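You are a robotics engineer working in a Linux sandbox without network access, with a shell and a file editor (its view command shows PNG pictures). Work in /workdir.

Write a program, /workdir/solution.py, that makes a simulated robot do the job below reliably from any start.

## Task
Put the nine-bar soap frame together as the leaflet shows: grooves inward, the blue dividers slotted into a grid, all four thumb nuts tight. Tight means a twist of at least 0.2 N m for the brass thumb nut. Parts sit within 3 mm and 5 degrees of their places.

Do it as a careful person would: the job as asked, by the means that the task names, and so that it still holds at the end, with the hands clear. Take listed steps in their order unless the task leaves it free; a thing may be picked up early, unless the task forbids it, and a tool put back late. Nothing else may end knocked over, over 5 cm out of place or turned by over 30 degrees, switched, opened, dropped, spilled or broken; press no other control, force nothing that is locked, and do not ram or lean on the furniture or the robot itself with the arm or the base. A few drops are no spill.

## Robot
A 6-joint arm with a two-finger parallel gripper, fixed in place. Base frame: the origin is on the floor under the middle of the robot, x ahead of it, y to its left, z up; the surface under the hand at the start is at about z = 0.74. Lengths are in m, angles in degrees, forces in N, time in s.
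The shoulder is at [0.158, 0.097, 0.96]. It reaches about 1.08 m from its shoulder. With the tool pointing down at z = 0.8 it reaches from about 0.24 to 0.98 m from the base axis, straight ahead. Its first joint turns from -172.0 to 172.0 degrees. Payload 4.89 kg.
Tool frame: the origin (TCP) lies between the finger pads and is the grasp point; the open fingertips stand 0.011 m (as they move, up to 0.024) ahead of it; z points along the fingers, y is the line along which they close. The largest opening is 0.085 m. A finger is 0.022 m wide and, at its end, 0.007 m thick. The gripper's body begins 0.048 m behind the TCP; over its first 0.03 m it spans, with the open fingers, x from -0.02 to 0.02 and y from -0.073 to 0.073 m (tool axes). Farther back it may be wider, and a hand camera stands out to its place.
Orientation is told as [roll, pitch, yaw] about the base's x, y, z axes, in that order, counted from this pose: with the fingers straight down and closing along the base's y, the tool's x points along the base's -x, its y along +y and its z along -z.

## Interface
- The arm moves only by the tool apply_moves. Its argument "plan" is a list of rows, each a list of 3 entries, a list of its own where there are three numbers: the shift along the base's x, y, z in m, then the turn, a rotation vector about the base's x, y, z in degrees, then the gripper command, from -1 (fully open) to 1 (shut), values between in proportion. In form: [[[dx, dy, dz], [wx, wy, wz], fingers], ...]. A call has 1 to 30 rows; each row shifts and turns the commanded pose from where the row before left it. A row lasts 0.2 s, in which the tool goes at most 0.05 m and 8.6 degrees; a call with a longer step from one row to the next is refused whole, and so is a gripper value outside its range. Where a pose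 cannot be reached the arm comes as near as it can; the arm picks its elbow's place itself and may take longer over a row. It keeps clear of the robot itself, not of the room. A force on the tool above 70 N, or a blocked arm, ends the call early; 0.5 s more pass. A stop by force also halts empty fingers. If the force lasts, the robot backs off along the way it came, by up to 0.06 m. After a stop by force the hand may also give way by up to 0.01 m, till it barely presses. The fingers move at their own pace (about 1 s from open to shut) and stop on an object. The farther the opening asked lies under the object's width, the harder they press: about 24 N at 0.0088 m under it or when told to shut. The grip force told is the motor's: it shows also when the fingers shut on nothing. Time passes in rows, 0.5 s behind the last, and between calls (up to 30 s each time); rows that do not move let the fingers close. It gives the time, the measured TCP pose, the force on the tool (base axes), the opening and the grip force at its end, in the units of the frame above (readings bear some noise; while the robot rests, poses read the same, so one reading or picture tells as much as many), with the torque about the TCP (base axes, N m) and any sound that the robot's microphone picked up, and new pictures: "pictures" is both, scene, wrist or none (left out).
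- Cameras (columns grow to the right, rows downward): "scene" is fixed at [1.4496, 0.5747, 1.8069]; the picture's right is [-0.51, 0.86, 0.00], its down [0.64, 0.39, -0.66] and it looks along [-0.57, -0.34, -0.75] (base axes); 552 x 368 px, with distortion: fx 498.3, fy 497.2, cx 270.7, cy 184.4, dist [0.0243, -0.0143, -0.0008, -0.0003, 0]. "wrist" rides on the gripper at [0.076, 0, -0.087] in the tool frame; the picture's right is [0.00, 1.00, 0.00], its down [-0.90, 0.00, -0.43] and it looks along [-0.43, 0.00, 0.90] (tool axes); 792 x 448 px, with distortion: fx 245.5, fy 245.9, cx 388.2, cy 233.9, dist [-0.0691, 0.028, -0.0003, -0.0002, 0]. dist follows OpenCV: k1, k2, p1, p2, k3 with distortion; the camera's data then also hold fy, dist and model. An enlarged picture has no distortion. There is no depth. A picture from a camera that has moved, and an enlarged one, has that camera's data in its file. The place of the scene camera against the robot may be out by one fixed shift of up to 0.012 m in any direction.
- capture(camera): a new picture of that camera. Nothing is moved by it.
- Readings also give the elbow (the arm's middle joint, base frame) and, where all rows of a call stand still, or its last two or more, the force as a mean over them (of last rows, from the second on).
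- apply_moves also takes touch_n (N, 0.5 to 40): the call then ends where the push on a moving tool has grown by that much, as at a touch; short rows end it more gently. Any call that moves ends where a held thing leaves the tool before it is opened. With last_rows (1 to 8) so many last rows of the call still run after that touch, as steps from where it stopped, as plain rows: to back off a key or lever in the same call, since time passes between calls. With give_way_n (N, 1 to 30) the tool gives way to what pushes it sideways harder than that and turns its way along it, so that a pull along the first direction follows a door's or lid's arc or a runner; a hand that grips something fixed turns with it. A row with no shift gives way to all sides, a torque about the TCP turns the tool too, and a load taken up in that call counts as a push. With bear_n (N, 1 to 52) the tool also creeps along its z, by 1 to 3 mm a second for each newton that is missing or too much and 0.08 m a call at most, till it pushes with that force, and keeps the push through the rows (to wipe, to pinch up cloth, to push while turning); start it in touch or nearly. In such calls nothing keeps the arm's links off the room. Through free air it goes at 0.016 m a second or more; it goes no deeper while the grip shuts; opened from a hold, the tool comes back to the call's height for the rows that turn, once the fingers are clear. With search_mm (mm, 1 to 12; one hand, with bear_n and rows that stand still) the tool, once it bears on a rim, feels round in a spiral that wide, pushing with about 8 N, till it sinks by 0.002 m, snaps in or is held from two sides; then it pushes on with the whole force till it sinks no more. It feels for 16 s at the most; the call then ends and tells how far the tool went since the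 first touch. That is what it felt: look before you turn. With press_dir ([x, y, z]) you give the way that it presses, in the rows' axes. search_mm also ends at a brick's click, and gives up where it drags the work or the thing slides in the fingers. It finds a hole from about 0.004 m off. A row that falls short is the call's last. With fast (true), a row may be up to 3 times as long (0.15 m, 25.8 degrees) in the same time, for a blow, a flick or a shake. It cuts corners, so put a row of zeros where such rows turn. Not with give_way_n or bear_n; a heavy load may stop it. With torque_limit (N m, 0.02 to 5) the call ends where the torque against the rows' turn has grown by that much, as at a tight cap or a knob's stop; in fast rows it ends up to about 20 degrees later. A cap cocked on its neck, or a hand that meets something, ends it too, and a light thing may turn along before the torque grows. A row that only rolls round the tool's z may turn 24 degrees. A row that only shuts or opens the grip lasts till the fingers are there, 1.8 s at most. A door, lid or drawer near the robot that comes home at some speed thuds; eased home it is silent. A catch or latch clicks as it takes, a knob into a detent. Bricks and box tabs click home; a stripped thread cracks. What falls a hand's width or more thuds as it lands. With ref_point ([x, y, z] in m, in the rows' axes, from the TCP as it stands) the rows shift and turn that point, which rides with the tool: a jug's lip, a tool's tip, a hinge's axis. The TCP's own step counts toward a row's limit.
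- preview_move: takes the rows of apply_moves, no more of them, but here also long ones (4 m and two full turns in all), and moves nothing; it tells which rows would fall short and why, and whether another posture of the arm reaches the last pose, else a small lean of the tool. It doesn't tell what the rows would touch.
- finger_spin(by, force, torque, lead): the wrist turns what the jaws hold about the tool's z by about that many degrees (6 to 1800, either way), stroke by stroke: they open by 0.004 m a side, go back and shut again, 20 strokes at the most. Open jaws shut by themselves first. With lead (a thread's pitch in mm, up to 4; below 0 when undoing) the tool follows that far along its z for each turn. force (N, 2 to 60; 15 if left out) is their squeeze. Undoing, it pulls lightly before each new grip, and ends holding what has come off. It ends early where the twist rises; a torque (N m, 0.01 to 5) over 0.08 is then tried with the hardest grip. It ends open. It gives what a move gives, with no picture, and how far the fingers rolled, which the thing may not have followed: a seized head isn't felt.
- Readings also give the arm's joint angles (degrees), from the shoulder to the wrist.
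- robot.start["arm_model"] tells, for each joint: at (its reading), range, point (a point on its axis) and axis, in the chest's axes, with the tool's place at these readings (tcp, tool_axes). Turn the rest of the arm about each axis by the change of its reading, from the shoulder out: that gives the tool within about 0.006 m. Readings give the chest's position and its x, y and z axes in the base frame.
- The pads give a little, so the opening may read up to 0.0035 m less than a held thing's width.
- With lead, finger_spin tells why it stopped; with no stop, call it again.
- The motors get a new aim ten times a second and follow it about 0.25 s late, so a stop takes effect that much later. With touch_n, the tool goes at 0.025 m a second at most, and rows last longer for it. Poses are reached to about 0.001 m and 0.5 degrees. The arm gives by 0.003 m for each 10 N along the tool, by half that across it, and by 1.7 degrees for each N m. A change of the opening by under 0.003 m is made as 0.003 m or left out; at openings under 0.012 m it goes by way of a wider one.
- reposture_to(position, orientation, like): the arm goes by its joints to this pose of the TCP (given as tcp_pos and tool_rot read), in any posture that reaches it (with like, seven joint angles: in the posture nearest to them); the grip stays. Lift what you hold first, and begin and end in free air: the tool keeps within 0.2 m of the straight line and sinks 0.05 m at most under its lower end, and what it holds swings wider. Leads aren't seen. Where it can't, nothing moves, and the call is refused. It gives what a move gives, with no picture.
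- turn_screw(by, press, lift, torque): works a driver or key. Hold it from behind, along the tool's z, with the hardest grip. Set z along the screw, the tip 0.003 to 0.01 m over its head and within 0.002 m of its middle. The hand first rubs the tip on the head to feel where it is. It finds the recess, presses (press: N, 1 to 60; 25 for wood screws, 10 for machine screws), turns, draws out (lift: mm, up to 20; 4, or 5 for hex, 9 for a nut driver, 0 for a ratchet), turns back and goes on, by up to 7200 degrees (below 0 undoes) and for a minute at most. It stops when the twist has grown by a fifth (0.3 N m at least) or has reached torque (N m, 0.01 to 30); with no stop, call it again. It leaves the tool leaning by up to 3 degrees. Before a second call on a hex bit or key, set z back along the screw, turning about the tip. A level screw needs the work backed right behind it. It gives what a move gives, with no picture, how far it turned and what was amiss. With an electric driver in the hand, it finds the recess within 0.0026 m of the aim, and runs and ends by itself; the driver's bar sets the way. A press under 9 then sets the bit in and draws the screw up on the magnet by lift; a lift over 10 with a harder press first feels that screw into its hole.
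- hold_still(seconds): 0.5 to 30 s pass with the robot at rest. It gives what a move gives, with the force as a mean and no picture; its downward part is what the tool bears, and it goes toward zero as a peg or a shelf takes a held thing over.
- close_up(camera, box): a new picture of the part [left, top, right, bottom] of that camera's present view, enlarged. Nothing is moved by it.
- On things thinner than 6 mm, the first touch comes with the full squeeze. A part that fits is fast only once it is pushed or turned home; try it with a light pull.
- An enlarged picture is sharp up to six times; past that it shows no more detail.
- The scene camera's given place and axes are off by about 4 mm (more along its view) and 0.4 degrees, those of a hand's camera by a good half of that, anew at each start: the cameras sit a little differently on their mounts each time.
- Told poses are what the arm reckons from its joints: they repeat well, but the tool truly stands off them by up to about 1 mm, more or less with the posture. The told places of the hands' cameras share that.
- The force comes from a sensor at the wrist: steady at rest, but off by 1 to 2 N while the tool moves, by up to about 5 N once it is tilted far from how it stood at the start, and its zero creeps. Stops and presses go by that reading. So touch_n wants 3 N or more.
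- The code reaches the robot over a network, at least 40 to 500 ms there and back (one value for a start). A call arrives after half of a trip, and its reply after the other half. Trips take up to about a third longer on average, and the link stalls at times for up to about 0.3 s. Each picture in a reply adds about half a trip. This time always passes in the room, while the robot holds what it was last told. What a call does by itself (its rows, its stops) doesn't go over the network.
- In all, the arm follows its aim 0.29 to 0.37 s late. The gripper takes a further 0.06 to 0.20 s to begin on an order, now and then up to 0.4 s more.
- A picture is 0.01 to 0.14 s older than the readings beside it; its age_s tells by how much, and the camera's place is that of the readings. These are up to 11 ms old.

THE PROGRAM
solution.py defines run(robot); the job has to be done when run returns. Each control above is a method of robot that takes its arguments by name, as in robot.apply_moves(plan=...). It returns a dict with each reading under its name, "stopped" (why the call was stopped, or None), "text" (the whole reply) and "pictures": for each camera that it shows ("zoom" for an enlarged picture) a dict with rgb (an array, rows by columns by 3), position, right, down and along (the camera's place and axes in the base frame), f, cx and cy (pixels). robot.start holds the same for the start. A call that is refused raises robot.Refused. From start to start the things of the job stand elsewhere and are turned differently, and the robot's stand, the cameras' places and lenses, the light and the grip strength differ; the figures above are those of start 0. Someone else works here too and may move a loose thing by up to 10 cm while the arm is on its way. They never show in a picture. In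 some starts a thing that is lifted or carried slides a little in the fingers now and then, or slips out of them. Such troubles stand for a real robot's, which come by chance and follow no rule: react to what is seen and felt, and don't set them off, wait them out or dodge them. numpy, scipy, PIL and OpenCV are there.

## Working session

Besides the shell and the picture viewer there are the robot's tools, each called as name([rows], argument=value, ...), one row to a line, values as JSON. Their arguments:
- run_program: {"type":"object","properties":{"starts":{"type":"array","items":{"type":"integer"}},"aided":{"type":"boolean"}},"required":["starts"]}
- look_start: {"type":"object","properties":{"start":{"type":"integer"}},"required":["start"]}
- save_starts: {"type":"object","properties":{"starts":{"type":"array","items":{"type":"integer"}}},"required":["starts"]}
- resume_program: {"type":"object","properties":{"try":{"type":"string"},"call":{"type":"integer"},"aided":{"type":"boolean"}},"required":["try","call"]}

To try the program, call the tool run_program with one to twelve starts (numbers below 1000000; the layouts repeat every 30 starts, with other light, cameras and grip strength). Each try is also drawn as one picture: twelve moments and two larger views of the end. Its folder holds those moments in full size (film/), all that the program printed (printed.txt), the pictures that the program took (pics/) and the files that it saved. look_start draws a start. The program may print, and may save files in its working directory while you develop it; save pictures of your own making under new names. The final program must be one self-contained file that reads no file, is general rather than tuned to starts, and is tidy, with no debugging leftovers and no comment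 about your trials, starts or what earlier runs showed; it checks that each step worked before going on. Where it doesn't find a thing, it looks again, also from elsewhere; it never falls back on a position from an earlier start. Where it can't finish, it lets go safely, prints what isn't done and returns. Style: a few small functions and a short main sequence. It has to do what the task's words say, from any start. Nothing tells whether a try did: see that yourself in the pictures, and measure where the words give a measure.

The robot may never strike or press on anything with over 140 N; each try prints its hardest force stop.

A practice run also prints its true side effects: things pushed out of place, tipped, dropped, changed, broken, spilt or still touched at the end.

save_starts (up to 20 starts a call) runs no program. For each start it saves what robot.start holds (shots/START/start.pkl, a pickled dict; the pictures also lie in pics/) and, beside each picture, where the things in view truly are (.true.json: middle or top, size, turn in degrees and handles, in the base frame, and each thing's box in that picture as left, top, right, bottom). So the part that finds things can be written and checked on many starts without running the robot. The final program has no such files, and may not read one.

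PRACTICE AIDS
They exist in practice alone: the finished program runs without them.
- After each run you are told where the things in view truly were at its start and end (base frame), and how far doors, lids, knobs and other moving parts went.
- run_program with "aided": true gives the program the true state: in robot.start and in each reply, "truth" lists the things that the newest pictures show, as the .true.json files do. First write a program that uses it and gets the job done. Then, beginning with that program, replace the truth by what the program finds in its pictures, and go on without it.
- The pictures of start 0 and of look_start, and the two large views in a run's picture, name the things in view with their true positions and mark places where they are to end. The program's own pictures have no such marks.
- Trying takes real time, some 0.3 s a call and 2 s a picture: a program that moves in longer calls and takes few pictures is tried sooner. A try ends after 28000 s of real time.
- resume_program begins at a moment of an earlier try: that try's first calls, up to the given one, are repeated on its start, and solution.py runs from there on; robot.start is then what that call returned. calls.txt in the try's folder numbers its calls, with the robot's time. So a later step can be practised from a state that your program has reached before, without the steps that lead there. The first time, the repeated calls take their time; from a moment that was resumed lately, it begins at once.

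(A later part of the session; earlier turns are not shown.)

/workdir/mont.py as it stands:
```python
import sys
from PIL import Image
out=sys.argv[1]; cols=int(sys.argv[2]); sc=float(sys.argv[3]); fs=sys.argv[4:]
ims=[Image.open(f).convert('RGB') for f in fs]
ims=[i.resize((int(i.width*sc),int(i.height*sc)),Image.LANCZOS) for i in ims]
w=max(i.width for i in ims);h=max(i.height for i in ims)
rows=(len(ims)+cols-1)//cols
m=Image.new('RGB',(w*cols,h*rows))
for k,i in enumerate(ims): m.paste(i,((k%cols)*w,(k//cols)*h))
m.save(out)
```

run_program(starts=[0,1,2,3,6,7,9,10,12,16,18,27], aided=true)

```text
start 0: the program ran to its end; ended at 1304 s after 457 calls; force stops 0; side effects: none; picture: runs/023_start0/film.png
truly, at the start (base frame, m): frame base middle [0.694, 0.068, 0.779], turned 177.0 degrees; long wall middle [0.903, 0.129, 0.765], turned 93.0 degrees; end wall middle [0.893, -0.103, 0.765], turned 176.0 degrees; long divider strip middle [0.485, 0.083, 0.78], turned -94.0 degrees; short divider strip middle [0.418, 0.088, 0.78], turned -94.0 degrees; long wall middle [1.004, 0.155, 0.765], turned 68.0 degrees; end wall middle [0.422, -0.074, 0.765], turned 11.0 degrees; long divider strip middle [0.451, 0.086, 0.78], turned -94.0 degrees; short divider strip middle [0.384, 0.091, 0.78], turned -94.0 degrees; brass thumb nut middle [0.743, 0.214, 0.748], turned -160.0 degrees; brass thumb nut middle [0.446, 0.251, 0.748], turned 159.0 degrees; brass thumb nut middle [0.576, 0.263, 0.748], turned 24.0 degrees; brass thumb nut middle [0.509, 0.245, 0.748], turned 71.0 degrees; leaflet middle [0.652, -0.242, 0.873], turned -179.0 degrees; divider holder middle [0.434, 0.087, 0.752], turned 176.0 degrees
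truly, at the end (base frame, m): frame base middle [0.694, 0.069, 0.779], turned 177.0 degrees; long wall middle [0.69, -0.019, 0.781], turned -3.0 degrees; end wall middle [0.581, 0.075, 0.781], turned -93.0 degrees; long divider strip middle [0.695, 0.096, 0.788], turned 177.0 degrees; short divider strip middle [0.418, 0.088, 0.78], turned -94.0 degrees; long wall middle [0.699, 0.157, 0.781], turned 177.0 degrees; end wall middle [0.807, 0.063, 0.781], turned 87.0 degrees; long divider strip middle [0.52, 0.074, 0.755], turned -94.0 degrees; short divider strip middle [0.384, 0.091, 0.78], turned -94.0 degrees; brass thumb nut middle [0.743, 0.214, 0.748], turned -160.0 degrees; brass thumb nut middle [0.446, 0.251, 0.748], turned 159.0 degrees; brass thumb nut middle [0.576, 0.263, 0.748], turned 24.0 degrees; brass thumb nut middle [0.509, 0.245, 0.748], turned 71.0 degrees; leaflet middle [0.652, -0.242, 0.873], turned -179.0 degrees
Trouble: the arm was stopped on its way: stopped in row 6: the held thing left the tool; the commanded pose is now the measured one
Trouble: no long divider is to be seen within reach
Trouble: no long divider is to be seen within reach
Trouble: no long divider is to be seen within reach
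Trouble: no long divider is to be seen within reach
Trouble: no long divider is to be seen within reach
Stopped: the long dividers are not all in place. Not done: the long dividers, short dividers, thumb nuts

start 1: the program ran to its end; ended at 1356 s after 347 calls; force stops 0; side effects: none; picture: runs/023_start1/film.png
truly, at the start (base frame, m): frame base middle [0.785, 0.023, 0.779], turned -179.0 degrees; long wall middle [0.974, 0.051, 0.765], turned 90.0 degrees; end wall middle [0.941, -0.14, 0.765], turned 2.0 degrees; long divider strip middle [0.593, 0.037, 0.78], turned -97.0 degrees; short divider strip middle [0.526, 0.045, 0.78], turned -97.0 degrees; long wall middle [1.131, 0.044, 0.765], turned 98.0 degrees; end wall middle [0.601, -0.104, 0.765], turned 178.0 degrees; long divider strip middle [0.559, 0.041, 0.78], turned -97.0 degrees; short divider strip middle [0.493, 0.049, 0.78], turned -97.0 degrees; brass thumb nut middle [1.059, 0.06, 0.748], turned -146.0 degrees; brass thumb nut middle [0.882, 0.176, 0.748], turned -16.0 degrees; brass thumb nut middle [0.714, 0.209, 0.748], turned -41.0 degrees; brass thumb nut middle [0.562, 0.212, 0.748], turned 3.0 degrees; divider holder middle [0.542, 0.043, 0.752], turned 173.0 degrees
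truly, at the end (base frame, m): frame base middle [0.785, 0.023, 0.779], turned -179.0 degrees; long wall middle [0.787, -0.065, 0.781], turned 1.0 degrees; end wall middle [0.941, -0.14, 0.765], turned 2.0 degrees; long divider strip middle [0.593, 0.037, 0.78], turned -97.0 degrees; short divider strip middle [0.526, 0.045, 0.78], turned -97.0 degrees; long wall middle [1.138, 0.046, 0.75], turned 99.0 degrees; end wall middle [0.601, -0.104, 0.765], turned 178.0 degrees; long divider strip middle [0.559, 0.041, 0.78], turned -97.0 degrees; short divider strip middle [0.493, 0.049, 0.78], turned -97.0 degrees; brass thumb nut middle [1.059, 0.06, 0.748], turned -146.0 degrees; brass thumb nut middle [0.882, 0.176, 0.748], turned -16.0 degrees; brass thumb nut middle [0.714, 0.209, 0.748], turned -41.0 degrees; brass thumb nut middle [0.562, 0.212, 0.748], turned 3.0 degrees; leaflet middle [0.759, -0.294, 0.873], turned 173.0 degrees
Trouble: the fingers did not get hold of the long wall
Trouble: no long wall is to be seen within reach
Trouble: no long wall is to be seen within reach
Trouble: no long wall is to be seen within reach
Trouble: no long wall is to be seen within reach
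Trouble: no long wall is to be seen within reach
Stopped: the long walls are not all in place. Not done: the long walls, end walls, long dividers, short dividers, thumb nuts

start 2: the program ran to its end; ended at 2387 s after 658 calls; force stops 6, the hardest at 72 N; side effects: none; picture: runs/023_start2/film.png
truly, at the start (base frame, m): frame base middle [0.728, 0.042, 0.779], turned 180.0 degrees; long wall middle [0.95, 0.072, 0.765], turned 87.0 degrees; end wall middle [1.072, -0.086, 0.765], turned 79.0 degrees; long divider strip middle [0.53, 0.037, 0.78], turned -90.0 degrees; short divider strip middle [0.463, 0.037, 0.78], turned -90.0 degrees; long wall middle [1.01, 0.04, 0.765], turned 90.0 degrees; end wall middle [0.609, -0.106, 0.765], turned 175.0 degrees; long divider strip middle [0.496, 0.037, 0.78], turned -90.0 degrees; short divider strip middle [0.429, 0.037, 0.78], turned -90.0 degrees; brass thumb nut middle [0.777, -0.102, 0.748], turned 120.0 degrees; brass thumb nut middle [0.836, 0.205, 0.748], turned -143.0 degrees; brass thumb nut middle [0.542, 0.216, 0.748], turned -71.0 degrees; brass thumb nut middle [0.727, 0.204, 0.748], turned 82.0 degrees; leaflet middle [0.724, -0.26, 0.873], turned -176.0 degrees; divider holder middle [0.479, 0.037, 0.752], turned -180.0 degrees
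truly, at the end (base frame, m): frame base middle [0.728, 0.043, 0.779], turned -180.0 degrees; long wall middle [0.728, -0.045, 0.781], turned 0.0 degrees; end wall middle [0.841, 0.044, 0.781], turned 90.0 degrees; long divider strip middle [0.729, 0.069, 0.788], turned 0.0 degrees; short divider strip middle [0.763, 0.043, 0.788], turned 90.0 degrees; long wall middle [0.727, 0.131, 0.781], turned -180.0 degrees; end wall middle [0.615, 0.043, 0.781], turned -89.0 degrees; long divider strip middle [0.729, 0.017, 0.788], turned 0.0 degrees; short divider strip middle [0.693, 0.044, 0.788], turned 90.0 degrees; brass thumb nut middle [0.788, 0.198, 0.75], turned -65.0 degrees; brass thumb nut middle [0.597, -0.045, 0.814], turned 118.0 degrees; brass thumb nut middle [0.859, -0.045, 0.814], turned -109.0 degrees; brass thumb nut middle [0.596, 0.131, 0.814], turned -17.0 degrees; rose clay soap bar middle [1.181, 0.13, 0.77], turned 178.0 degrees; rose clay soap bar middle [1.179, 0.19, 0.77], turned -179.0 degrees; rose clay soap bar middle [1.186, 0.07, 0.77], turned 179.0 degrees
Trouble: the frame is no longer where it was seen
Trouble: a thumb nut does not get tight
Trouble: the thumb nut is no longer where it was seen
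Trouble: a thumb nut does not get tight
Trouble: a thumb nut does not get tight
Trouble: a thumb nut does not get tight
Trouble: a thumb nut does not get tight
Stopped: the thumb nuts are not all in place. Not done: the thumb nuts

start 3: the program ran to its end; ended at 725 s after 235 calls; force stops 0; side effects: none; picture: runs/023_start3/film.png
truly, at the start (base frame, m): frame base middle [0.74, 0.047, 0.779], turned 180.0 degrees; long wall middle [1.104, 0.024, 0.765], turned -92.0 degrees; end wall middle [0.765, -0.116, 0.765], turned -8.0 degrees; long divider strip middle [0.55, 0.111, 0.78], turned -96.0 degrees; short divider strip middle [0.483, 0.117, 0.78], turned -96.0 degrees; long wall middle [1.042, 0.036, 0.765], turned 82.0 degrees; end wall middle [0.515, -0.101, 0.765], turned 4.0 degrees; long divider strip middle [0.516, 0.114, 0.78], turned -96.0 degrees; short divider strip middle [0.449, 0.121, 0.78], turned -96.0 degrees; brass thumb nut middle [0.967, 0.051, 0.748], turned 167.0 degrees; brass thumb nut middle [0.833, 0.196, 0.748], turned -23.0 degrees; brass thumb nut middle [0.929, 0.203, 0.748], turned -33.0 degrees; brass thumb nut middle [0.924, -0.065, 0.748], turned 41.0 degrees; leaflet middle [0.78, -0.319, 0.873], turned 176.0 degrees
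truly, at the end (base frame, m): frame base middle [0.74, 0.047, 0.779], turned 180.0 degrees; long wall middle [0.74, 0.135, 0.781], turned -180.0 degrees; end wall middle [0.853, 0.049, 0.805], turned 90.0 degrees; long divider strip middle [0.55, 0.111, 0.78], turned -96.0 degrees; short divider strip middle [0.483, 0.117, 0.78], turned -96.0 degrees; long wall middle [0.74, -0.042, 0.781], turned 0.0 degrees; end wall middle [0.628, 0.047, 0.781], turned -90.0 degrees; long divider strip middle [0.516, 0.114, 0.78], turned -96.0 degrees; short divider strip middle [0.449, 0.121, 0.78], turned -96.0 degrees; brass thumb nut middle [0.967, 0.051, 0.748], turned 167.0 degrees; brass thumb nut middle [0.833, 0.196, 0.748], turned -23.0 degrees; brass thumb nut middle [0.929, 0.203, 0.748], turned -33.0 degrees; brass thumb nut middle [0.924, -0.065, 0.748], turned 41.0 degrees; rose clay soap bar middle [1.181, 0.13, 0.77], turned 178.0 degrees; rose clay soap bar middle [1.186, 0.07, 0.77], turned 179.0 degrees; rose clay soap bar middle [1.179, 0.19, 0.77], turned -179.0 degrees
Trouble: the frame is no longer where it was seen
Trouble: the frame is no longer where it was seen
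Trouble: the frame is no longer where it was seen
Trouble: the arm was stopped on its way: stopped in row 7: the held thing left the tool; the commanded pose is now the measured one
Trouble: a end wall does not sit in its place
Trouble: a end wall does not sit in its place
Trouble: a end wall does not sit in its place
Trouble: a end wall does not sit in its place
Trouble: a end wall does not sit in its place
Stopped: the end walls are not all in place. Not done: the end walls, long dividers, short dividers, thumb nuts

start 6: the program ran to its end; ended at 1506 s after 357 calls; force stops 0; side effects: none; picture: runs/023_start6/film.png
truly, at the start (base frame, m): frame base middle [0.795, 0.003, 0.779], turned -175.0 degrees; long wall middle [1.002, -0.016, 0.765], turned 92.0 degrees; end wall middle [0.839, -0.181, 0.765], turned -21.0 degrees; long divider strip middle [0.58, -0.007, 0.78], turned -81.0 degrees; short divider strip middle [0.514, -0.018, 0.78], turned -81.0 degrees; long wall middle [1.054, 0.029, 0.765], turned 87.0 degrees; end wall middle [0.649, -0.18, 0.765], turned -158.0 degrees; long divider strip middle [0.546, -0.013, 0.78], turned -81.0 degrees; short divider strip middle [0.48, -0.024, 0.78], turned -81.0 degrees; brass thumb nut middle [0.831, 0.178, 0.748], turned 92.0 degrees; brass thumb nut middle [0.895, 0.17, 0.748], turned 93.0 degrees; brass thumb nut middle [0.568, 0.151, 0.748], turned -60.0 degrees; brass thumb nut middle [0.639, 0.153, 0.748], turned 118.0 degrees
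truly, at the end (base frame, m): frame base middle [0.795, 0.003, 0.779], turned -175.0 degrees; long wall middle [0.803, -0.086, 0.781], turned 5.0 degrees; end wall middle [0.839, -0.181, 0.765], turned -21.0 degrees; long divider strip middle [0.58, -0.007, 0.78], turned -81.0 degrees; short divider strip middle [0.514, -0.018, 0.78], turned -81.0 degrees; long wall middle [1.108, 0.026, 0.75], turned 86.0 degrees; end wall middle [0.649, -0.18, 0.765], turned -158.0 degrees; long divider strip middle [0.546, -0.013, 0.78], turned -81.0 degrees; short divider strip middle [0.48, -0.024, 0.78], turned -81.0 degrees; brass thumb nut middle [0.831, 0.178, 0.748], turned 92.0 degrees; brass thumb nut middle [0.895, 0.17, 0.748], turned 93.0 degrees; brass thumb nut middle [0.568, 0.151, 0.748], turned -60.0 degrees; brass thumb nut middle [0.639, 0.153, 0.748], turned 118.0 degrees; leaflet middle [0.788, -0.346, 0.873], turned -179.0 degrees
Trouble: the long wall is no longer in the hand
Trouble: no long wall is to be seen within reach
Trouble: no long wall is to be seen within reach
Trouble: no long wall is to be seen within reach
Trouble: no long wall is to be seen within reach
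Trouble: no long wall is to be seen within reach
Stopped: the long walls are not all in place. Not done: the long walls, end walls, long dividers, short dividers, thumb nuts

start 7: the program ran to its end; ended at 1583 s after 357 calls; force stops 0; side effects: none; picture: runs/023_start7/film.png
truly, at the start (base frame, m): frame base middle [0.817, 0.056, 0.779], turned -169.0 degrees; long wall middle [1.033, 0.042, 0.765], turned -94.0 degrees; end wall middle [0.913, -0.113, 0.765], turned 5.0 degrees; long divider strip middle [0.588, -0.036, 0.78], turned -79.0 degrees; short divider strip middle [0.523, -0.049, 0.78], turned -79.0 degrees; long wall middle [1.106, -0.024, 0.765], turned -83.0 degrees; end wall middle [0.729, -0.127, 0.765], turned -22.0 degrees; long divider strip middle [0.555, -0.043, 0.78], turned -79.0 degrees; short divider strip middle [0.489, -0.056, 0.78], turned -79.0 degrees; brass thumb nut middle [0.527, 0.1, 0.748], turned 43.0 degrees; brass thumb nut middle [0.823, 0.22, 0.748], turned 88.0 degrees; brass thumb nut middle [0.606, 0.184, 0.748], turned -74.0 degrees; brass thumb nut middle [0.475, 0.201, 0.748], turned -35.0 degrees; divider holder middle [0.538, -0.046, 0.752], turned -169.0 degrees
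truly, at the end (base frame, m): frame base middle [0.816, 0.056, 0.779], turned -169.0 degrees; long wall middle [0.834, -0.031, 0.781], turned 11.0 degrees; end wall middle [0.707, 0.034, 0.781], turned -79.0 degrees; long divider strip middle [0.812, 0.081, 0.788], turned 11.0 degrees; short divider strip middle [0.851, 0.062, 0.788], turned 101.0 degrees; long wall middle [0.8, 0.142, 0.781], turned -169.0 degrees; end wall middle [0.927, 0.077, 0.781], turned 101.0 degrees; long divider strip middle [0.822, 0.03, 0.788], turned -169.0 degrees; short divider strip middle [0.783, 0.049, 0.788], turned 101.0 degrees; brass thumb nut middle [0.961, -0.006, 0.814], turned 9.0 degrees; brass thumb nut middle [0.671, 0.118, 0.814], turned -3.0 degrees; brass thumb nut middle [0.704, -0.055, 0.814], turned -122.0 degrees; brass thumb nut middle [0.928, 0.167, 0.814], turned -73.0 degrees; leaflet middle [0.829, -0.302, 0.873], turned -176.0 degrees; divider holder middle [0.541, -0.046, 0.752], turned -169.0 degrees; rose clay soap bar middle [1.231, 0.13, 0.77], turned 178.0 degrees
The frame is together, and all four thumb nuts are tight.

start 9: the program ran to its end; ended at 1349 s after 355 calls; force stops 0; side effects: none; picture: runs/023_start9/film.png
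truly, at the start (base frame, m): frame base middle [0.852, -0.107, 0.779], turned -180.0 degrees; long wall middle [1.049, -0.13, 0.765], turned 93.0 degrees; end wall middle [0.886, -0.326, 0.765], turned -10.0 degrees; long divider strip middle [0.648, -0.105, 0.78], turned -83.0 degrees; short divider strip middle [0.581, -0.112, 0.78], turned -83.0 degrees; long wall middle [1.103, -0.19, 0.765], turned -86.0 degrees; end wall middle [0.685, -0.328, 0.765], turned 164.0 degrees; long divider strip middle [0.614, -0.109, 0.78], turned -83.0 degrees; short divider strip middle [0.547, -0.116, 0.78], turned -83.0 degrees; brass thumb nut middle [0.96, 0.035, 0.748], turned -110.0 degrees; brass thumb nut middle [0.573, 0.042, 0.748], turned 49.0 degrees; brass thumb nut middle [0.646, 0.052, 0.748], turned 24.0 degrees; brass thumb nut middle [0.794, 0.05, 0.748], turned -64.0 degrees; divider holder middle [0.597, -0.11, 0.752], turned -173.0 degrees
truly, at the end (base frame, m): frame base middle [0.852, -0.107, 0.779], turned -180.0 degrees; long wall middle [0.852, -0.196, 0.781], turned 0.0 degrees; end wall middle [0.886, -0.326, 0.765], turned -10.0 degrees; long divider strip middle [0.648, -0.105, 0.78], turned -83.0 degrees; short divider strip middle [0.581, -0.112, 0.78], turned -83.0 degrees; long wall middle [0.862, -0.077, 0.802], turned 107.0 degrees; end wall middle [0.685, -0.328, 0.765], turned 164.0 degrees; long divider strip middle [0.614, -0.109, 0.78], turned -83.0 degrees; short divider strip middle [0.547, -0.116, 0.78], turned -83.0 degrees; brass thumb nut middle [0.96, 0.035, 0.748], turned -110.0 degrees; brass thumb nut middle [0.573, 0.042, 0.748], turned 49.0 degrees; brass thumb nut middle [0.646, 0.052, 0.748], turned 24.0 degrees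; brass thumb nut middle [0.794, 0.05, 0.748], turned -64.0 degrees; leaflet middle [0.884, -0.478, 0.873], turned 180.0 degrees
Trouble: the long wall is no longer where it was seen
Trouble: no long wall is to be seen within reach
Trouble: no long wall is to be seen within reach
Trouble: no long wall is to be seen within reach
Trouble: no long wall is to be seen within reach
Trouble: no long wall is to be seen within reach
Stopped: the long walls are not all in place. Not done: the long walls, end walls, long dividers, short dividers, thumb nuts

start 10: the program ran to its end; ended at 1339 s after 344 calls; force stops 0; side effects: none; picture: runs/023_start10/film.png
truly, at the start (base frame, m): frame base middle [0.653, 0.29, 0.779], turned 134.0 degrees; long wall middle [0.539, 0.442, 0.765], turned -140.0 degrees; end wall middle [0.81, 0.403, 0.765], turned 129.0 degrees; long divider strip middle [0.77, 0.133, 0.78], turned 48.0 degrees; short divider strip middle [0.819, 0.088, 0.78], turned 48.0 degrees; long wall middle [0.521, 0.531, 0.765], turned -132.0 degrees; end wall middle [0.763, 0.36, 0.765], turned 136.0 degrees; long divider strip middle [0.795, 0.11, 0.78], turned 48.0 degrees; short divider strip middle [0.844, 0.065, 0.78], turned 48.0 degrees; brass thumb nut middle [0.341, 0.452, 0.748], turned 143.0 degrees; brass thumb nut middle [0.645, 0.041, 0.748], turned -32.0 degrees; brass thumb nut middle [0.543, 0.188, 0.748], turned 56.0 degrees; brass thumb nut middle [0.689, 0.001, 0.748], turned -136.0 degrees; rose clay soap bar middle [0.275, 0.531, 0.77], turned -47.0 degrees; rose clay soap bar middle [0.314, 0.577, 0.77], turned -46.0 degrees; rose clay soap bar middle [0.234, 0.487, 0.77], turned -44.0 degrees
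truly, at the end (base frame, m): frame base middle [0.653, 0.29, 0.779], turned 134.0 degrees; long wall middle [0.717, 0.35, 0.781], turned 134.0 degrees; end wall middle [0.731, 0.208, 0.781], turned 44.0 degrees; long divider strip middle [0.635, 0.271, 0.788], turned -46.0 degrees; short divider strip middle [0.63, 0.315, 0.788], turned 44.0 degrees; long wall middle [0.59, 0.229, 0.781], turned -46.0 degrees; end wall middle [0.576, 0.371, 0.781], turned -136.0 degrees; long divider strip middle [0.673, 0.307, 0.788], turned -46.0 degrees; short divider strip middle [0.678, 0.265, 0.788], turned 44.0 degrees; brass thumb nut middle [0.499, 0.323, 0.814], turned 144.0 degrees; brass thumb nut middle [0.68, 0.134, 0.814], turned -61.0 degrees; brass thumb nut middle [0.626, 0.445, 0.814], turned 26.0 degrees; brass thumb nut middle [0.807, 0.256, 0.814], turned -152.0 degrees; divider holder middle [0.806, 0.1, 0.752], turned -42.0 degrees; leaflet middle [0.912, 0.521, 0.873], turned -47.0 degrees
Trouble: the fingers did not get hold of the thumb nut
The frame is together, and all four thumb nuts are tight.

start 12: the program ran to its end; ended at 315 s after 76 calls; force stops 0; side effects: none; picture: runs/023_start12/film.png
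truly, at the start (base frame, m): frame base middle [0.726, 0.035, 0.779], turned -179.0 degrees; long wall middle [0.941, 0.055, 0.765], turned 102.0 degrees; end wall middle [0.901, -0.139, 0.765], turned -162.0 degrees; long divider strip middle [0.528, 0.017, 0.78], turned -88.0 degrees; short divider strip middle [0.461, 0.015, 0.78], turned -88.0 degrees; long wall middle [1.107, 0.02, 0.765], turned 91.0 degrees; end wall middle [0.706, -0.132, 0.765], turned -20.0 degrees; long divider strip middle [0.494, 0.016, 0.78], turned -88.0 degrees; short divider strip middle [0.427, 0.014, 0.78], turned -88.0 degrees; brass thumb nut middle [0.832, 0.226, 0.748], turned 88.0 degrees; brass thumb nut middle [0.774, 0.186, 0.748], turned -131.0 degrees; brass thumb nut middle [0.447, 0.178, 0.748], turned -26.0 degrees; brass thumb nut middle [0.635, 0.184, 0.748], turned -47.0 degrees; divider holder middle [0.477, 0.016, 0.752], turned -178.0 degrees; leaflet middle [0.694, -0.294, 0.873], turned -178.0 degrees
truly, at the end (base frame, m): frame base middle [0.726, 0.035, 0.779], turned -179.0 degrees; long wall middle [0.726, 0.034, 0.781], turned 21.0 degrees; end wall middle [0.901, -0.139, 0.765], turned -162.0 degrees; long divider strip middle [0.528, 0.017, 0.78], turned -88.0 degrees; short divider strip middle [0.461, 0.015, 0.78], turned -88.0 degrees; long wall middle [1.107, 0.02, 0.765], turned 91.0 degrees; end wall middle [0.706, -0.132, 0.765], turned -20.0 degrees; long divider strip middle [0.494, 0.016, 0.78], turned -88.0 degrees; short divider strip middle [0.427, 0.014, 0.78], turned -88.0 degrees; brass thumb nut middle [0.832, 0.226, 0.748], turned 88.0 degrees; brass thumb nut middle [0.774, 0.186, 0.748], turned -131.0 degrees; brass thumb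 nut middle [0.447, 0.178, 0.748], turned -26.0 degrees; brass thumb nut middle [0.635, 0.184, 0.748], turned -47.0 degrees; divider holder middle [0.477, 0.016, 0.752], turned -178.0 degrees; leaflet middle [0.694, -0.294, 0.873], turned -178.0 degrees
Trouble: the frame is no longer where it was seen
Trouble: the frame is no longer where it was seen
Trouble: the frame is no longer where it was seen
Trouble: the frame is no longer where it was seen
Trouble: the frame is no longer where it was seen
Trouble: the frame is no longer where it was seen
Stopped: the long walls are not all in place. Not done: the long walls, end walls, long dividers, short dividers, thumb nuts

start 16: the program ran to its end; ended at 1902 s after 393 calls; force stops 0; side effects: none; picture: runs/023_start16/film.png
truly, at the start (base frame, m): frame base middle [0.501, -0.441, 0.779], turned -138.0 degrees; long wall middle [0.655, -0.262, 0.765], turned 148.0 degrees; end wall middle [0.671, -0.474, 0.765], turned 37.0 degrees; long divider strip middle [0.342, -0.543, 0.78], turned -48.0 degrees; short divider strip middle [0.292, -0.588, 0.78], turned -48.0 degrees; long wall middle [0.73, -0.154, 0.765], turned -46.0 degrees; end wall middle [0.518, -0.643, 0.765], turned -120.0 degrees; long divider strip middle [0.316, -0.566, 0.78], turned -48.0 degrees; short divider strip middle [0.267, -0.61, 0.78], turned -48.0 degrees; brass thumb nut middle [0.676, -0.174, 0.748], turned 115.0 degrees; brass thumb nut middle [0.464, -0.23, 0.748], turned 129.0 degrees; brass thumb nut middle [0.226, -0.455, 0.748], turned -91.0 degrees; brass thumb nut middle [0.176, -0.527, 0.748], turned -53.0 degrees; rose clay soap bar middle [0.699, -0.022, 0.77], turned -134.0 degrees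; rose clay soap bar middle [0.743, -0.063, 0.77], turned -137.0 degrees
truly, at the end (base frame, m): frame base middle [0.501, -0.44, 0.779], turned -138.0 degrees; long wall middle [0.56, -0.506, 0.781], turned 42.0 degrees; end wall middle [0.586, -0.366, 0.781], turned 132.0 degrees; long divider strip middle [0.519, -0.46, 0.788], turned 42.0 degrees; short divider strip middle [0.476, -0.464, 0.788], turned 132.0 degrees; long wall middle [0.442, -0.375, 0.781], turned -138.0 degrees; end wall middle [0.418, -0.517, 0.781], turned -48.0 degrees; long divider strip middle [0.484, -0.422, 0.788], turned -138.0 degrees; short divider strip middle [0.528, -0.417, 0.788], turned 132.0 degrees; brass thumb nut middle [0.539, -0.287, 0.814], turned 34.0 degrees; brass thumb nut middle [0.657, -0.418, 0.814], turned 50.0 degrees; brass thumb nut middle [0.462, -0.593, 0.814], turned 180.0 degrees; brass thumb nut middle [0.345, -0.463, 0.814], turned -159.0 degrees; leaflet middle [0.66, -0.74, 0.873], turned -139.0 degrees; divider holder middle [0.306, -0.575, 0.752], turned -138.0 degrees; rose clay soap bar middle [0.827, -0.149, 0.77], turned -133.0 degrees
Trouble: a thumb nut does not get tight
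The frame is together, and all four thumb nuts are tight.

start 18: the program ran to its end; ended at 674 s after 259 calls; force stops 0; side effects: none; picture: runs/023_start18/film.png
truly, at the start (base frame, m): frame base middle [0.419, 0.606, 0.779], turned -6.0 degrees; long wall middle [0.207, 0.584, 0.765], turned -96.0 degrees; end wall middle [0.266, 0.764, 0.765], turned -178.0 degrees; long divider strip middle [0.613, 0.65, 0.78], turned 89.0 degrees; short divider strip middle [0.68, 0.649, 0.78], turned 89.0 degrees; long wall middle [0.13, 0.61, 0.765], turned -95.0 degrees; end wall middle [0.475, 0.778, 0.765], turned 0.0 degrees; long divider strip middle [0.647, 0.65, 0.78], turned 89.0 degrees; short divider strip middle [0.714, 0.648, 0.78], turned 89.0 degrees; brass thumb nut middle [0.074, 0.673, 0.748], turned 6.0 degrees; brass thumb nut middle [0.398, 0.438, 0.748], turned 139.0 degrees; brass thumb nut middle [0.558, 0.433, 0.748], turned -138.0 degrees; brass thumb nut middle [0.506, 0.44, 0.748], turned 99.0 degrees; rose clay soap bar middle [-0.036, 0.58, 0.77], turned -1.0 degrees; rose clay soap bar middle [-0.031, 0.52, 0.77], turned -2.0 degrees; rose clay soap bar middle [-0.029, 0.64, 0.77], turned 2.0 degrees
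truly, at the end (base frame, m): frame base middle [0.419, 0.606, 0.779], turned -6.0 degrees; long wall middle [0.411, 0.518, 0.781], turned -5.0 degrees; end wall middle [0.308, 0.617, 0.781], turned -96.0 degrees; long divider strip middle [0.423, 0.632, 0.788], turned -5.0 degrees; short divider strip middle [0.385, 0.61, 0.788], turned 84.0 degrees; long wall middle [0.428, 0.694, 0.781], turned 175.0 degrees; end wall middle [0.532, 0.597, 0.781], turned 84.0 degrees; long divider strip middle [0.418, 0.581, 0.788], turned -5.0 degrees; short divider strip middle [0.712, 0.649, 0.78], turned 90.0 degrees; brass thumb nut middle [0.074, 0.673, 0.748], turned 6.0 degrees; brass thumb nut middle [0.398, 0.438, 0.748], turned 139.0 degrees; brass thumb nut middle [0.558, 0.433, 0.748], turned -138.0 degrees; brass thumb nut middle [0.506, 0.44, 0.748], turned 99.0 degrees; divider holder middle [0.661, 0.649, 0.752], turned 0.0 degrees
Trouble: the frame is not to be seen
Trouble: the short divider is no longer where it was seen
Trouble: the short divider is no longer where it was seen
Trouble: the short divider is no longer where it was seen
Trouble: the short divider is no longer where it was seen
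Trouble: the short divider is no longer where it was seen
Trouble: the short divider is no longer where it was seen
Stopped: the short dividers are not all in place. Not done: the short dividers, thumb nuts

start 27: the program ran to its end; ended at 341 s after 74 calls; force stops 0; side effects: none; picture: runs/023_start27/film.png
truly, at the start (base frame, m): frame base middle [0.808, -0.015, 0.779], turned -178.0 degrees; long wall middle [0.994, -0.013, 0.765], turned 92.0 degrees; end wall middle [0.824, -0.201, 0.765], turned -174.0 degrees; long divider strip middle [0.603, -0.032, 0.78], turned -81.0 degrees; short divider strip middle [0.537, -0.043, 0.78], turned -81.0 degrees; long wall middle [1.055, -0.147, 0.765], turned -86.0 degrees; end wall middle [0.626, -0.219, 0.765], turned -178.0 degrees; long divider strip middle [0.57, -0.038, 0.78], turned -81.0 degrees; short divider strip middle [0.504, -0.048, 0.78], turned -81.0 degrees; brass thumb nut middle [0.966, 0.181, 0.748], turned 134.0 degrees; brass thumb nut middle [0.898, 0.139, 0.748], turned -107.0 degrees; brass thumb nut middle [0.787, 0.149, 0.748], turned -153.0 degrees; brass thumb nut middle [0.527, 0.101, 0.748], turned 178.0 degrees; divider holder middle [0.553, -0.04, 0.752], turned -171.0 degrees; leaflet middle [0.769, -0.358, 0.873], turned -176.0 degrees
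truly, at the end (base frame, m): frame base middle [0.808, -0.015, 0.779], turned -178.0 degrees; long wall middle [0.808, -0.016, 0.781], turned 22.0 degrees; end wall middle [0.824, -0.201, 0.765], turned -174.0 degrees; long divider strip middle [0.603, -0.032, 0.78], turned -81.0 degrees; short divider strip middle [0.537, -0.043, 0.78], turned -81.0 degrees; long wall middle [1.055, -0.147, 0.765], turned -86.0 degrees; end wall middle [0.626, -0.219, 0.765], turned -178.0 degrees; long divider strip middle [0.57, -0.038, 0.78], turned -81.0 degrees; short divider strip middle [0.504, -0.048, 0.78], turned -81.0 degrees; brass thumb nut middle [0.966, 0.181, 0.748], turned 134.0 degrees; brass thumb nut middle [0.898, 0.139, 0.748], turned -107.0 degrees; brass thumb nut middle [0.787, 0.149, 0.748], turned -153.0 degrees; brass thumb nut middle [0.527, 0.101, 0.748], turned 178.0 degrees; divider holder middle [0.553, -0.04, 0.752], turned -171.0 degrees; leaflet middle [0.769, -0.358, 0.873], turned -176.0 degrees
Trouble: the frame is no longer where it was seen
Trouble: the frame is no longer where it was seen
Trouble: the frame is no longer where it was seen
Trouble: the frame is no longer where it was seen
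Trouble: the frame is no longer where it was seen
Trouble: the frame is no longer where it was seen
Stopped: the long walls are not all in place. Not done: the long walls, end walls, long dividers, short dividers, thumb nuts
```

```bash
cd /workdir; cat lg.sh; for s in 12 27; do echo == $s; head -40 runs/023_start$s/log.txt | cut -c1-220; done
```

```text
#!/bin/bash
# lg.sh run [from-call] : compact log
f=$(ls -d /workdir/runs/$1*/ | head -1)log.txt
awk -v a=${2:-0} -v b=${3:-99999} '{n=substr($1,2)+0; if(n>=a&&n<=b)print}' $f | grep -v -E "search|^\[[0-9]+\]     |hover|lifted" | sed -E 's/ +/ /g; s/\[ /[/g; s/ \]/]/g' | cut -c1-${4:-190}
== 12
[13]   TRUE new rose clay soap bar [1.179, 0.01, 0.77] -178.0 tilt 90 [0.74, 0.8]
[14] calibrated 0.45 [725.7  34.8 756. ] yaw 1.11 [ 0.16  1.76  0.22 -0.08 -0.22  0.3 ]
[14] leaflet [(0.79, '[ 697.1 -296.6  740. ] yaw -178.89'), (0.37, '[668.9 260.6 740. ] yaw -6.89')]
[14] search long wall [(1.77, '[1106.1   17.5  790. ] yaw 91.16'), (1.76, '[940.7  53.3 790. ] yaw 101.89'), (0.61, '[ 763.1 -156.2  790. ] yaw 156.77')]
[14] search end wall [(1.7, '[ 704.5 -132.3  790. ] yaw -20.38'), (1.59, '[ 900.2 -140.3  790. ] yaw -162.39'), (0.64, '[484.7   8.9 790. ] yaw 91.82')]
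[14] search long divider [(1.68, '[527.7  18.2 812. ] yaw 91.82'), (1.64, '[493.5  17.  812. ] yaw 91.83'), (1.02, '[569.9 495.7 812. ] yaw 0.04')]
[14] search short divider [(1.7, '[461.9  16.  812. ] yaw 91.82'), (1.66, '[427.9  14.7 812. ] yaw 91.83'), (1.12, '[613.4 495.8 812. ] yaw 0.01')]
[14] search thumb nut [(1.88, '[773.9 184.6 756. ] yaw 0.00'), (1.87, '[832.9 224.8 756. ] yaw 0.00'), (1.84, '[447.4 178.5 756. ] yaw 0.00'), (1.84, '[635.7 184.1 756. ] yaw -0.00'), (0.25, '[447.9 -88.4 756. ] yaw 0.00
[15]   TRUE new rose clay soap bar [1.186, 0.07, 0.77] 179.0 tilt 90 [0.74, 0.8]
[15]   TRUE new rose clay soap bar [1.181, 0.13, 0.77] 178.0 tilt 90 [0.74, 0.8]
[16] approach long wall (0, 0, 0, 0) room 50 cost 0 1.0 [940.6  54.2 790. ] yaw 101.87 [ 0.92 -0.03 -0.02]
[19] settle 2 [-0.44 -0.12 -0.1  -0.2  -0.2  -0.13]
[21]   TRUE held long wall top [ -0.   0. -10.] tilt 0 tool [0.2, -0.2, 102.0] z [0.74, 0.79]
[21]   closed None 0.02 38.2 [0.9, 1.0, 0.7] [-0.13, 0.04, 0.02]
[22]   TRUE held long wall top [ -1.   0. -10.] tilt 0 tool [0.2, -0.2, 102.0] z [0.805, 0.855]
[22]   lifted 0.02 None [0.3, 0.2, -2.9] [-0.05, 0.03, 0.0]
[23]   TRUE held long wall top [ -1.   0. -10.] tilt 0 tool [0.2, -0.2, 102.0] z [0.805, 0.855]
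[23] grip 1.0 [ 0.03  0.63 -0.29 -0.    0.13 -0.18] now [ 0.3   0.63 -9.32] width 20.0
[24]   TRUE held long wall top [ -0.   0. -10.] tilt 0 tool [0.1, -0.3, 1.3] z [0.833, 0.884]
[25]   TRUE held long wall top [ -0.   0. -10.] tilt 0 tool [0.1, -0.3, 1.3] z [0.833, 0.884]
[25] grip 0.93 [ 0.1   0.03 -0.27 -0.    0.13  0.02] now [ 0.21  0.65 -9.05] width 20.0
[26]   TRUE held long wall top [ -0.   0. -10.] tilt 0 tool [0.1, -0.3, 1.3] z [0.833, 0.884]
[26] frame 0.0 [-0.   -0.12 -0.   -0.   -0.    0.03]
[26] TROUBLE the frame is no longer where it was seen
[27]   TRUE held long wall top [  0.  -0. -10.] tilt 0 tool [-0.1, 0.0, 90.9] z [1.039, 1.09]
[28]   TRUE held long wall top [  0.  -0. -10.] tilt 0 tool [-0.1, 0.0, 90.9] z [1.039, 1.09]
[29]   TRUE held long wall top [ -0.   0. -10.] tilt 0 tool [-0.2, 0.0, 1.3] z [1.039, 1.091]
[30]   TRUE held long wall top [ -0.   0. -10.] tilt 0 tool [-0.2, 0.0, 1.3] z [1.039, 1.091]
[31]   TRUE held long wall top [ 0.  0. -9.] tilt 0 tool [0.0, 0.1, -88.9] z [1.039, 1.09]
[32]   TRUE held long wall top [ 0.  0. -9.] tilt 0 tool [0.0, 0.1, -88.9] z [1.039, 1.09]
[32] frame 0.75 [-0.16  0.03  0.57 -0.    0.   -0.02]
[32] search long wall [(1.76, '[1106.1   17.4  790. ] yaw 91.12'), (0.6, '[ 841.3 -156.4  790. ] yaw -162.44')]
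[32] search end wall [(1.73, '[ 704.5 -132.2  790. ] yaw -20.33'), (1.58, '[ 900.2 -140.2  790. ] yaw -162.41'), (0.73, '[ 805.2 -188.3  790. ] yaw -1.42')]
[32] search long divider [(1.67, '[527.8  18.2 812. ] yaw 91.82'), (1.66, '[493.6  17.1 812. ] yaw 91.82'), (0.84, '[681.6  19.9 812. ] yaw 90.78')]
[32] search short divider [(1.7, '[462.   15.8 812. ] yaw 91.81'), (1.65, '[428.   14.9 812. ] yaw 91.82'), (1.11, '[611.4 490.6 812. ] yaw -0.00')]
[32] search thumb nut [(1.88, '[773.9 184.8 756. ] yaw 0.00'), (1.88, '[833. 225. 756.] yaw 0.00'), (1.87, '[635.8 184.1 756. ] yaw -0.00'), (1.85, '[447.5 178.6 756. ] yaw 0.00'), (0.42, '[376.7  19.1 756. ] yaw 0.00')]
[33]   TRUE held long wall top [ 0.  1. -9.] tilt 0 tool [0.0, -0.2, 1.3] z [0.834, 0.885]
[34]   TRUE held long wall top [ 0.  1. -9.] tilt 0 tool [0.0, -0.2, 1.3] z [0.834, 0.885]
[34] grip 0.93 [-0.06 -0.03 -0.21  0.    0.21 -0.09] now [ 0.27  0.62 -8.83] width 20.0
[35]   TRUE held long wall top [ 0.  1. -9.] tilt 0 tool [0.0, -0.2, 1.3] z [0.834, 0.885]
== 27
[13]   TRUE new rose clay soap bar [1.229, -0.04, 0.77] -178.0 tilt 90 [0.74, 0.8]
[14] calibrated 0.72 [808.8 -15.7 756. ] yaw 2.23 [-1.51  3.07  0.55 -0.24  0.26 -0.29]
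[14] leaflet [(0.87, '[ 769.8 -361.7  740. ] yaw -175.77'), (0.4, '[707.3 209.9 740. ] yaw -6.77')]
[14] search long wall [(1.81, '[995.3 -12.9 790. ] yaw 92.49'), (1.53, '[1056.1 -146.2  790. ] yaw -85.63'), (0.55, '[ 763.  -205.1  790. ] yaw -173.60')]
[14] search end wall [(1.73, '[ 825.9 -200.5  790. ] yaw -173.66'), (1.73, '[ 627.4 -219.9  790. ] yaw -177.47'), (0.72, '[747.3 436.7 790. ] yaw -90.02')]
[14] search long divider [(1.57, '[571.  -38.4 812. ] yaw 99.39'), (1.57, '[604.4 -32.9 812. ] yaw 99.38'), (0.81, '[510.9 -75.8 812. ] yaw 99.37')]
[14] search short divider [(1.73, '[539.9 -43.3 812. ] yaw 99.36'), (1.62, '[506.5 -49.2 812. ] yaw 99.34'), (1.38, '[671.8 436.9 812. ] yaw 0.65')]
[14] search thumb nut [(1.87, '[898.2 138.5 756. ] yaw 0.00'), (1.85, '[966.2 181.4 756. ] yaw 0.00'), (1.83, '[528.   99.7 756. ] yaw 0.00'), (1.82, '[787.2 147.6 756. ] yaw -0.00'), (0.69, '[1280.8 -241.8  756. ] yaw -
[15]   TRUE new rose clay soap bar [1.236, 0.02, 0.77] 179.0 tilt 90 [0.74, 0.8]
[15]   TRUE new rose clay soap bar [1.23, -0.1, 0.77] -180.0 tilt 90 [0.74, 0.8]
[16] approach long wall (0, 0, -8, 0) room 13 cost 8 0.98 [994.9 -13.5 790. ] yaw 92.56 [-0.54  0.39  0.06]
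[17] settle 0 [-0.32 -0.22 -0.01 -0.1  -0.08  0.17]
[19]   TRUE held long wall top [-0.  1. -9.] tilt 7 tool [-7.8, -0.1, 92.3] z [0.74, 0.792]
[19]   closed None 0.0198 34.4 [-0.9, -0.6, 1.4] [0.11, -0.06, 0.01]
[20]   TRUE held long wall top [ 0.  0. -8.] tilt 7 tool [-7.8, -0.1, 92.4] z [0.804, 0.856]
[20]   lifted 0.0198 None [-0.5, 0.0, -2.4] [-0.01, -0.07, -0.01]
[21]   TRUE held long wall top [ 0.  0. -8.] tilt 7 tool [-7.8, -0.1, 92.4] z [0.804, 0.856]
[21] grip 1.0 [ 0.12 -0.28  0.7  -0.    0.26  0.35] now [-0.07 -0.28 -8.14] width 19.8
[22]   TRUE held long wall top [ 0.  0. -9.] tilt 1 tool [0.1, -0.2, 2.0] z [0.834, 0.884]
[23]   TRUE held long wall top [ 0.  0. -9.] tilt 1 tool [0.1, -0.2, 2.0] z [0.834, 0.884]
[23] grip 0.98 [-0.05  0.01 -0.18 -0.    0.11  0.  ] now [-0.02 -0.27 -7.96] width 19.8
[24]   TRUE held long wall top [ 0.  0. -9.] tilt 1 tool [0.1, -0.2, 2.0] z [0.834, 0.884]
[24] frame 0.0 [-0.   -0.36 -0.01 -0.   -0.    0.13]
[24] TROUBLE the frame is no longer where it was seen
[25]   TRUE held long wall top [ 0.  0. -9.] tilt 1 tool [0.1, 0.0, 92.1] z [1.038, 1.089]
[26]   TRUE held long wall top [ 0.  0. -9.] tilt 1 tool [0.1, 0.0, 92.1] z [1.038, 1.089]
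[27]   TRUE held long wall top [ 0. -0. -8.] tilt 1 tool [0.1, 0.0, 2.5] z [1.038, 1.089]
[28]   TRUE held long wall top [ 0. -0. -8.] tilt 1 tool [0.1, 0.0, 2.5] z [1.038, 1.089]
[29]   TRUE held long wall top [ 0. -0. -8.] tilt 1 tool [0.1, 0.0, -87.6] z [1.038, 1.089]
[30]   TRUE held long wall top [ 0. -0. -8.] tilt 1 tool [0.1, 0.0, -87.6] z [1.038, 1.089]
[30] frame 0.78 [ 0.12  0.5   0.45  0.    0.   -0.15]
[30] search long wall [(1.54, '[1056.1 -145.9  790. ] yaw -85.61'), (0.63, '[ 731.9 -209.9  790. ] yaw -174.13')]
[30] search end wall [(1.73, '[ 825.8 -200.2  790. ] yaw -173.70'), (1.73, '[ 627.3 -219.5  790. ] yaw -177.45'), (0.82, '[736.4 438.3 790. ] yaw -89.62')]
[30] search long divider [(1.58, '[604.3 -32.6 812. ] yaw 99.43'), (1.57, '[570.7 -38.1 812. ] yaw 99.44'), (0.77, '[510.7 -75.6 812. ] yaw 99.44')]
[30] search short divider [(1.73, '[539.8 -43.6 812. ] yaw 99.42'), (1.67, '[506.2 -48.9 812. ] yaw 99.42'), (1.4, '[662.  438.8 812. ] yaw 0.65')]
[30] search thumb nut [(1.87, '[787.1 148.4 756. ] yaw 0.00'), (1.86, '[898. 139. 756.] yaw 0.00'), (1.85, '[527.6  99.9 756. ] yaw 0.00'), (1.82, '[966.1 181.8 756. ] yaw -0.00'), (0.42, '[1283.8 -246.1  756. ] yaw -0.0
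[31]   TRUE held long wall top [ 0.  1. -9.] tilt 1 tool [0.0, -0.4, 1.6] z [0.834, 0.885]
[32]   TRUE held long wall top [ 0.  1. -9.] tilt 1 tool [0.0, -0.4, 1.6] z [0.834, 0.885]
[32] grip 0.98 [-0.06  0.   -0.02 -0.    0.01 -0.03] now [ 0.04 -0.27 -7.95] width 19.8
[33]   TRUE held long wall top [ 0.  1. -9.] tilt 1 tool [0.0, -0.4, 1.6] z [0.834, 0.885]
```

```bash
cd /workdir; ls runs/023_start12/pics | head -30; cat dev/lib.py; cat dev/t1.py; python3 mont.py pics/m.png 2 1 $(ls runs/023_start12/pics/*.png | sed -n '10,13p')
```

```text
000_scene.json
000_scene.png
000_wrist.json
000_wrist.png
002_scene.json
002_scene.png
004_zoom.json
004_zoom.png
007_zoom.json
007_zoom.png
009_zoom.json
009_zoom.png
012_zoom.json
012_zoom.png
014_zoom.json
014_zoom.png
017_zoom.json
017_zoom.png
020_zoom.json
020_zoom.png
029_zoom.json
029_zoom.png
032_zoom.json
032_zoom.png
033_zoom.json
033_zoom.png
035_zoom.json
035_zoom.png
038_zoom.json
038_zoom.png
import glob,os
_d=os.path.dirname(os.path.abspath(__file__))
exec(''.join(open(f).read() for f in sorted(glob.glob(_d+'/p[0-9]*.py'))))
from pic import load,save,rect,ax
def overlay(view,parts,others=(),sc=2,reach=0.7*MM):
    im=cv2.resize(view.image.astype(np.uint8),None,fx=sc,fy=sc,interpolation=cv2.INTER_CUBIC)
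    for p in parts:
        oth=[*others,*(o.box() for o in parts if o is not p)]
        _,px,_=seen_edges(view,p,oth)
        if len(px)==0: continue
        m,w,*_=edge_equations(view,p,oth,reach)
        for q,ww in zip(px,w):
            cv2.circle(im,tuple(np.round(((q+.5)*sc-.5)*16).astype(int)),20,(0,255,0) if ww>.2 else (255,0,0),-1,cv2.LINE_AA,4)
    return im
def show(T): return '%s yaw %.2f rp %s'%(np.round(place_of(T)*1000,2),yaw_of(T),np.round(turn_of(level(0,0,0,-yaw_of(T))@T)[:2],2))
def rectv(v,T,axes,xr,yr,ppm,grid=5):
    xs=np.arange(xr[0],xr[1],1/ppm); ys=np.arange(yr[0],yr[1],1/ppm)
    P=carry(T,xs[None,:,None]*np.array(axes[0])/1000+ys[:,None,None]*np.array(axes[1])/1000)
    uv=v.pixels(P).astype(np.float32)
    im=cv2.remap(v.image.astype(np.uint8),uv[...,0],uv[...,1],cv2.INTER_CUBIC)
    for x in range(int(np.ceil(xr[0]/grid))*grid,int(xr[1]),grid):
        u=int(round((x-xr[0])*ppm)); cv2.line(im,(u,0),(u,8),(255,0,0),1); cv2.putText(im,str(x),(u-8,20),0,.35,(255,0,0),1)
    for y in range(int(np.ceil(yr[0]/grid))*grid,int(yr[1]),grid):
        u=int(round((y-yr[0])*ppm)); cv2.line(im,(0,u),(8,u),(255,0,0),1); cv2.putText(im,str(y),(10,u+4),0,.35,(255,0,0),1)
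    return im
np.set_printoptions(precision=2,suppress=True,linewidth=200)
def note(*a): print(*a)
SEAT=np.eye(4); SEAT[:3,:3]=Rotation.from_matrix(np.array([[0,1,0],[-.9,0,-.43],[-.43,0,.9]]).T).as_matrix(); SEAT[:3,3]=(.076,0,-.087)
def runviews(run,nums,opening=.03):
    fs=sorted(glob.glob(_d+f'/../runs/{run}/pics/*zoom.png'))
    vs=[View(load(fs[k])) for k in nums]
    for v in vs: v.blockers=hand_blocks(v.told@inverse(SEAT),opening)
    return vs
def savem(ims,path='/workdir/pics/m.png',cols=2):
    h=max(i.shape[0] for i in ims); w=max(i.shape[1] for i in ims); rows=-(-len(ims)//cols)
    out=np.zeros((rows*h,cols*w,3),np.uint8)
    for k,i in enumerate(ims): out[k//cols*h:k//cols*h+i.shape[0],k%cols*w:k%cols*w+i.shape[1]]=i
    cv2.imwrite(path,out[...,::-1])
from lib import *
import re,json
def zoomcalls(run):
    return [int(l.split()[0]) for l in open(f'../runs/{run}/calls.txt') if 'close_up' in l]
def tool_at(run,n):
    for l in open(f'../runs/{run}/replies.txt'):
        k=int(l[1:l.index(']')])
        if k>n: break
        m=re.search(r'tcp_pos: (\[.*?\]) \| tool_rot: (\[.*?\])',l)
        if m: p,r=eval(m.group(1)),eval(m.group(2))
    return pose(p,Rotation.from_euler('xyz',r,degrees=True).as_rotvec(degrees=True))@POINTING_DOWN
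def view_at(run,n,opening=.003):
    v=runviews(run,[zoomcalls(run).index(n)],opening)[0]
    m=re.search(r'calibrated .* yaw \S+ \[(.*?)\]',open(f'../runs/{run}/log.txt').read())
    v.mount=nudge(np.array(m.group(1).split(),float)); t=tool_at(run,n)
    v.told=moved(v.told,place_of(t)-place_of(v.told@inverse(SEAT))); v.blockers=hand_blocks(v.told@inverse(SEAT),opening)
    return v,v.told@inverse(SEAT)
if __name__=='__main__':
  ims=[]
  for run in ['020_start0','020_start16','015_start19']:
    shape=None
    for l in open(f'../runs/{run}/log.txt'):
        if ' take ' in l: shape=LONG_DIVIDER if 'long div' in l else SHORT_DIVIDER if 'short div' in l else None
        if ' grip ' in l and shape:
            n=int(l[1:l.index(']')]); v,t=view_at(run,n)
            g=pose((-.015 if shape is LONG_DIVIDER else 0,0,-.008))@POINTING_DOWN
            p=Part(shape,t@g); m=fit([v],[p],(3,1,5,.3,.05,.5),4*MM)
            print(run,n,shape.name,round(m,2),place_of(inverse(t)@p.pose)/MM, change_of(inverse(g)@inverse(t)@p.pose)[3:])
            if n in (158,162,183,214): ims.append(overlay(v,[p],sc=2)[:,500:1100])
  savem(ims,cols=4)
```

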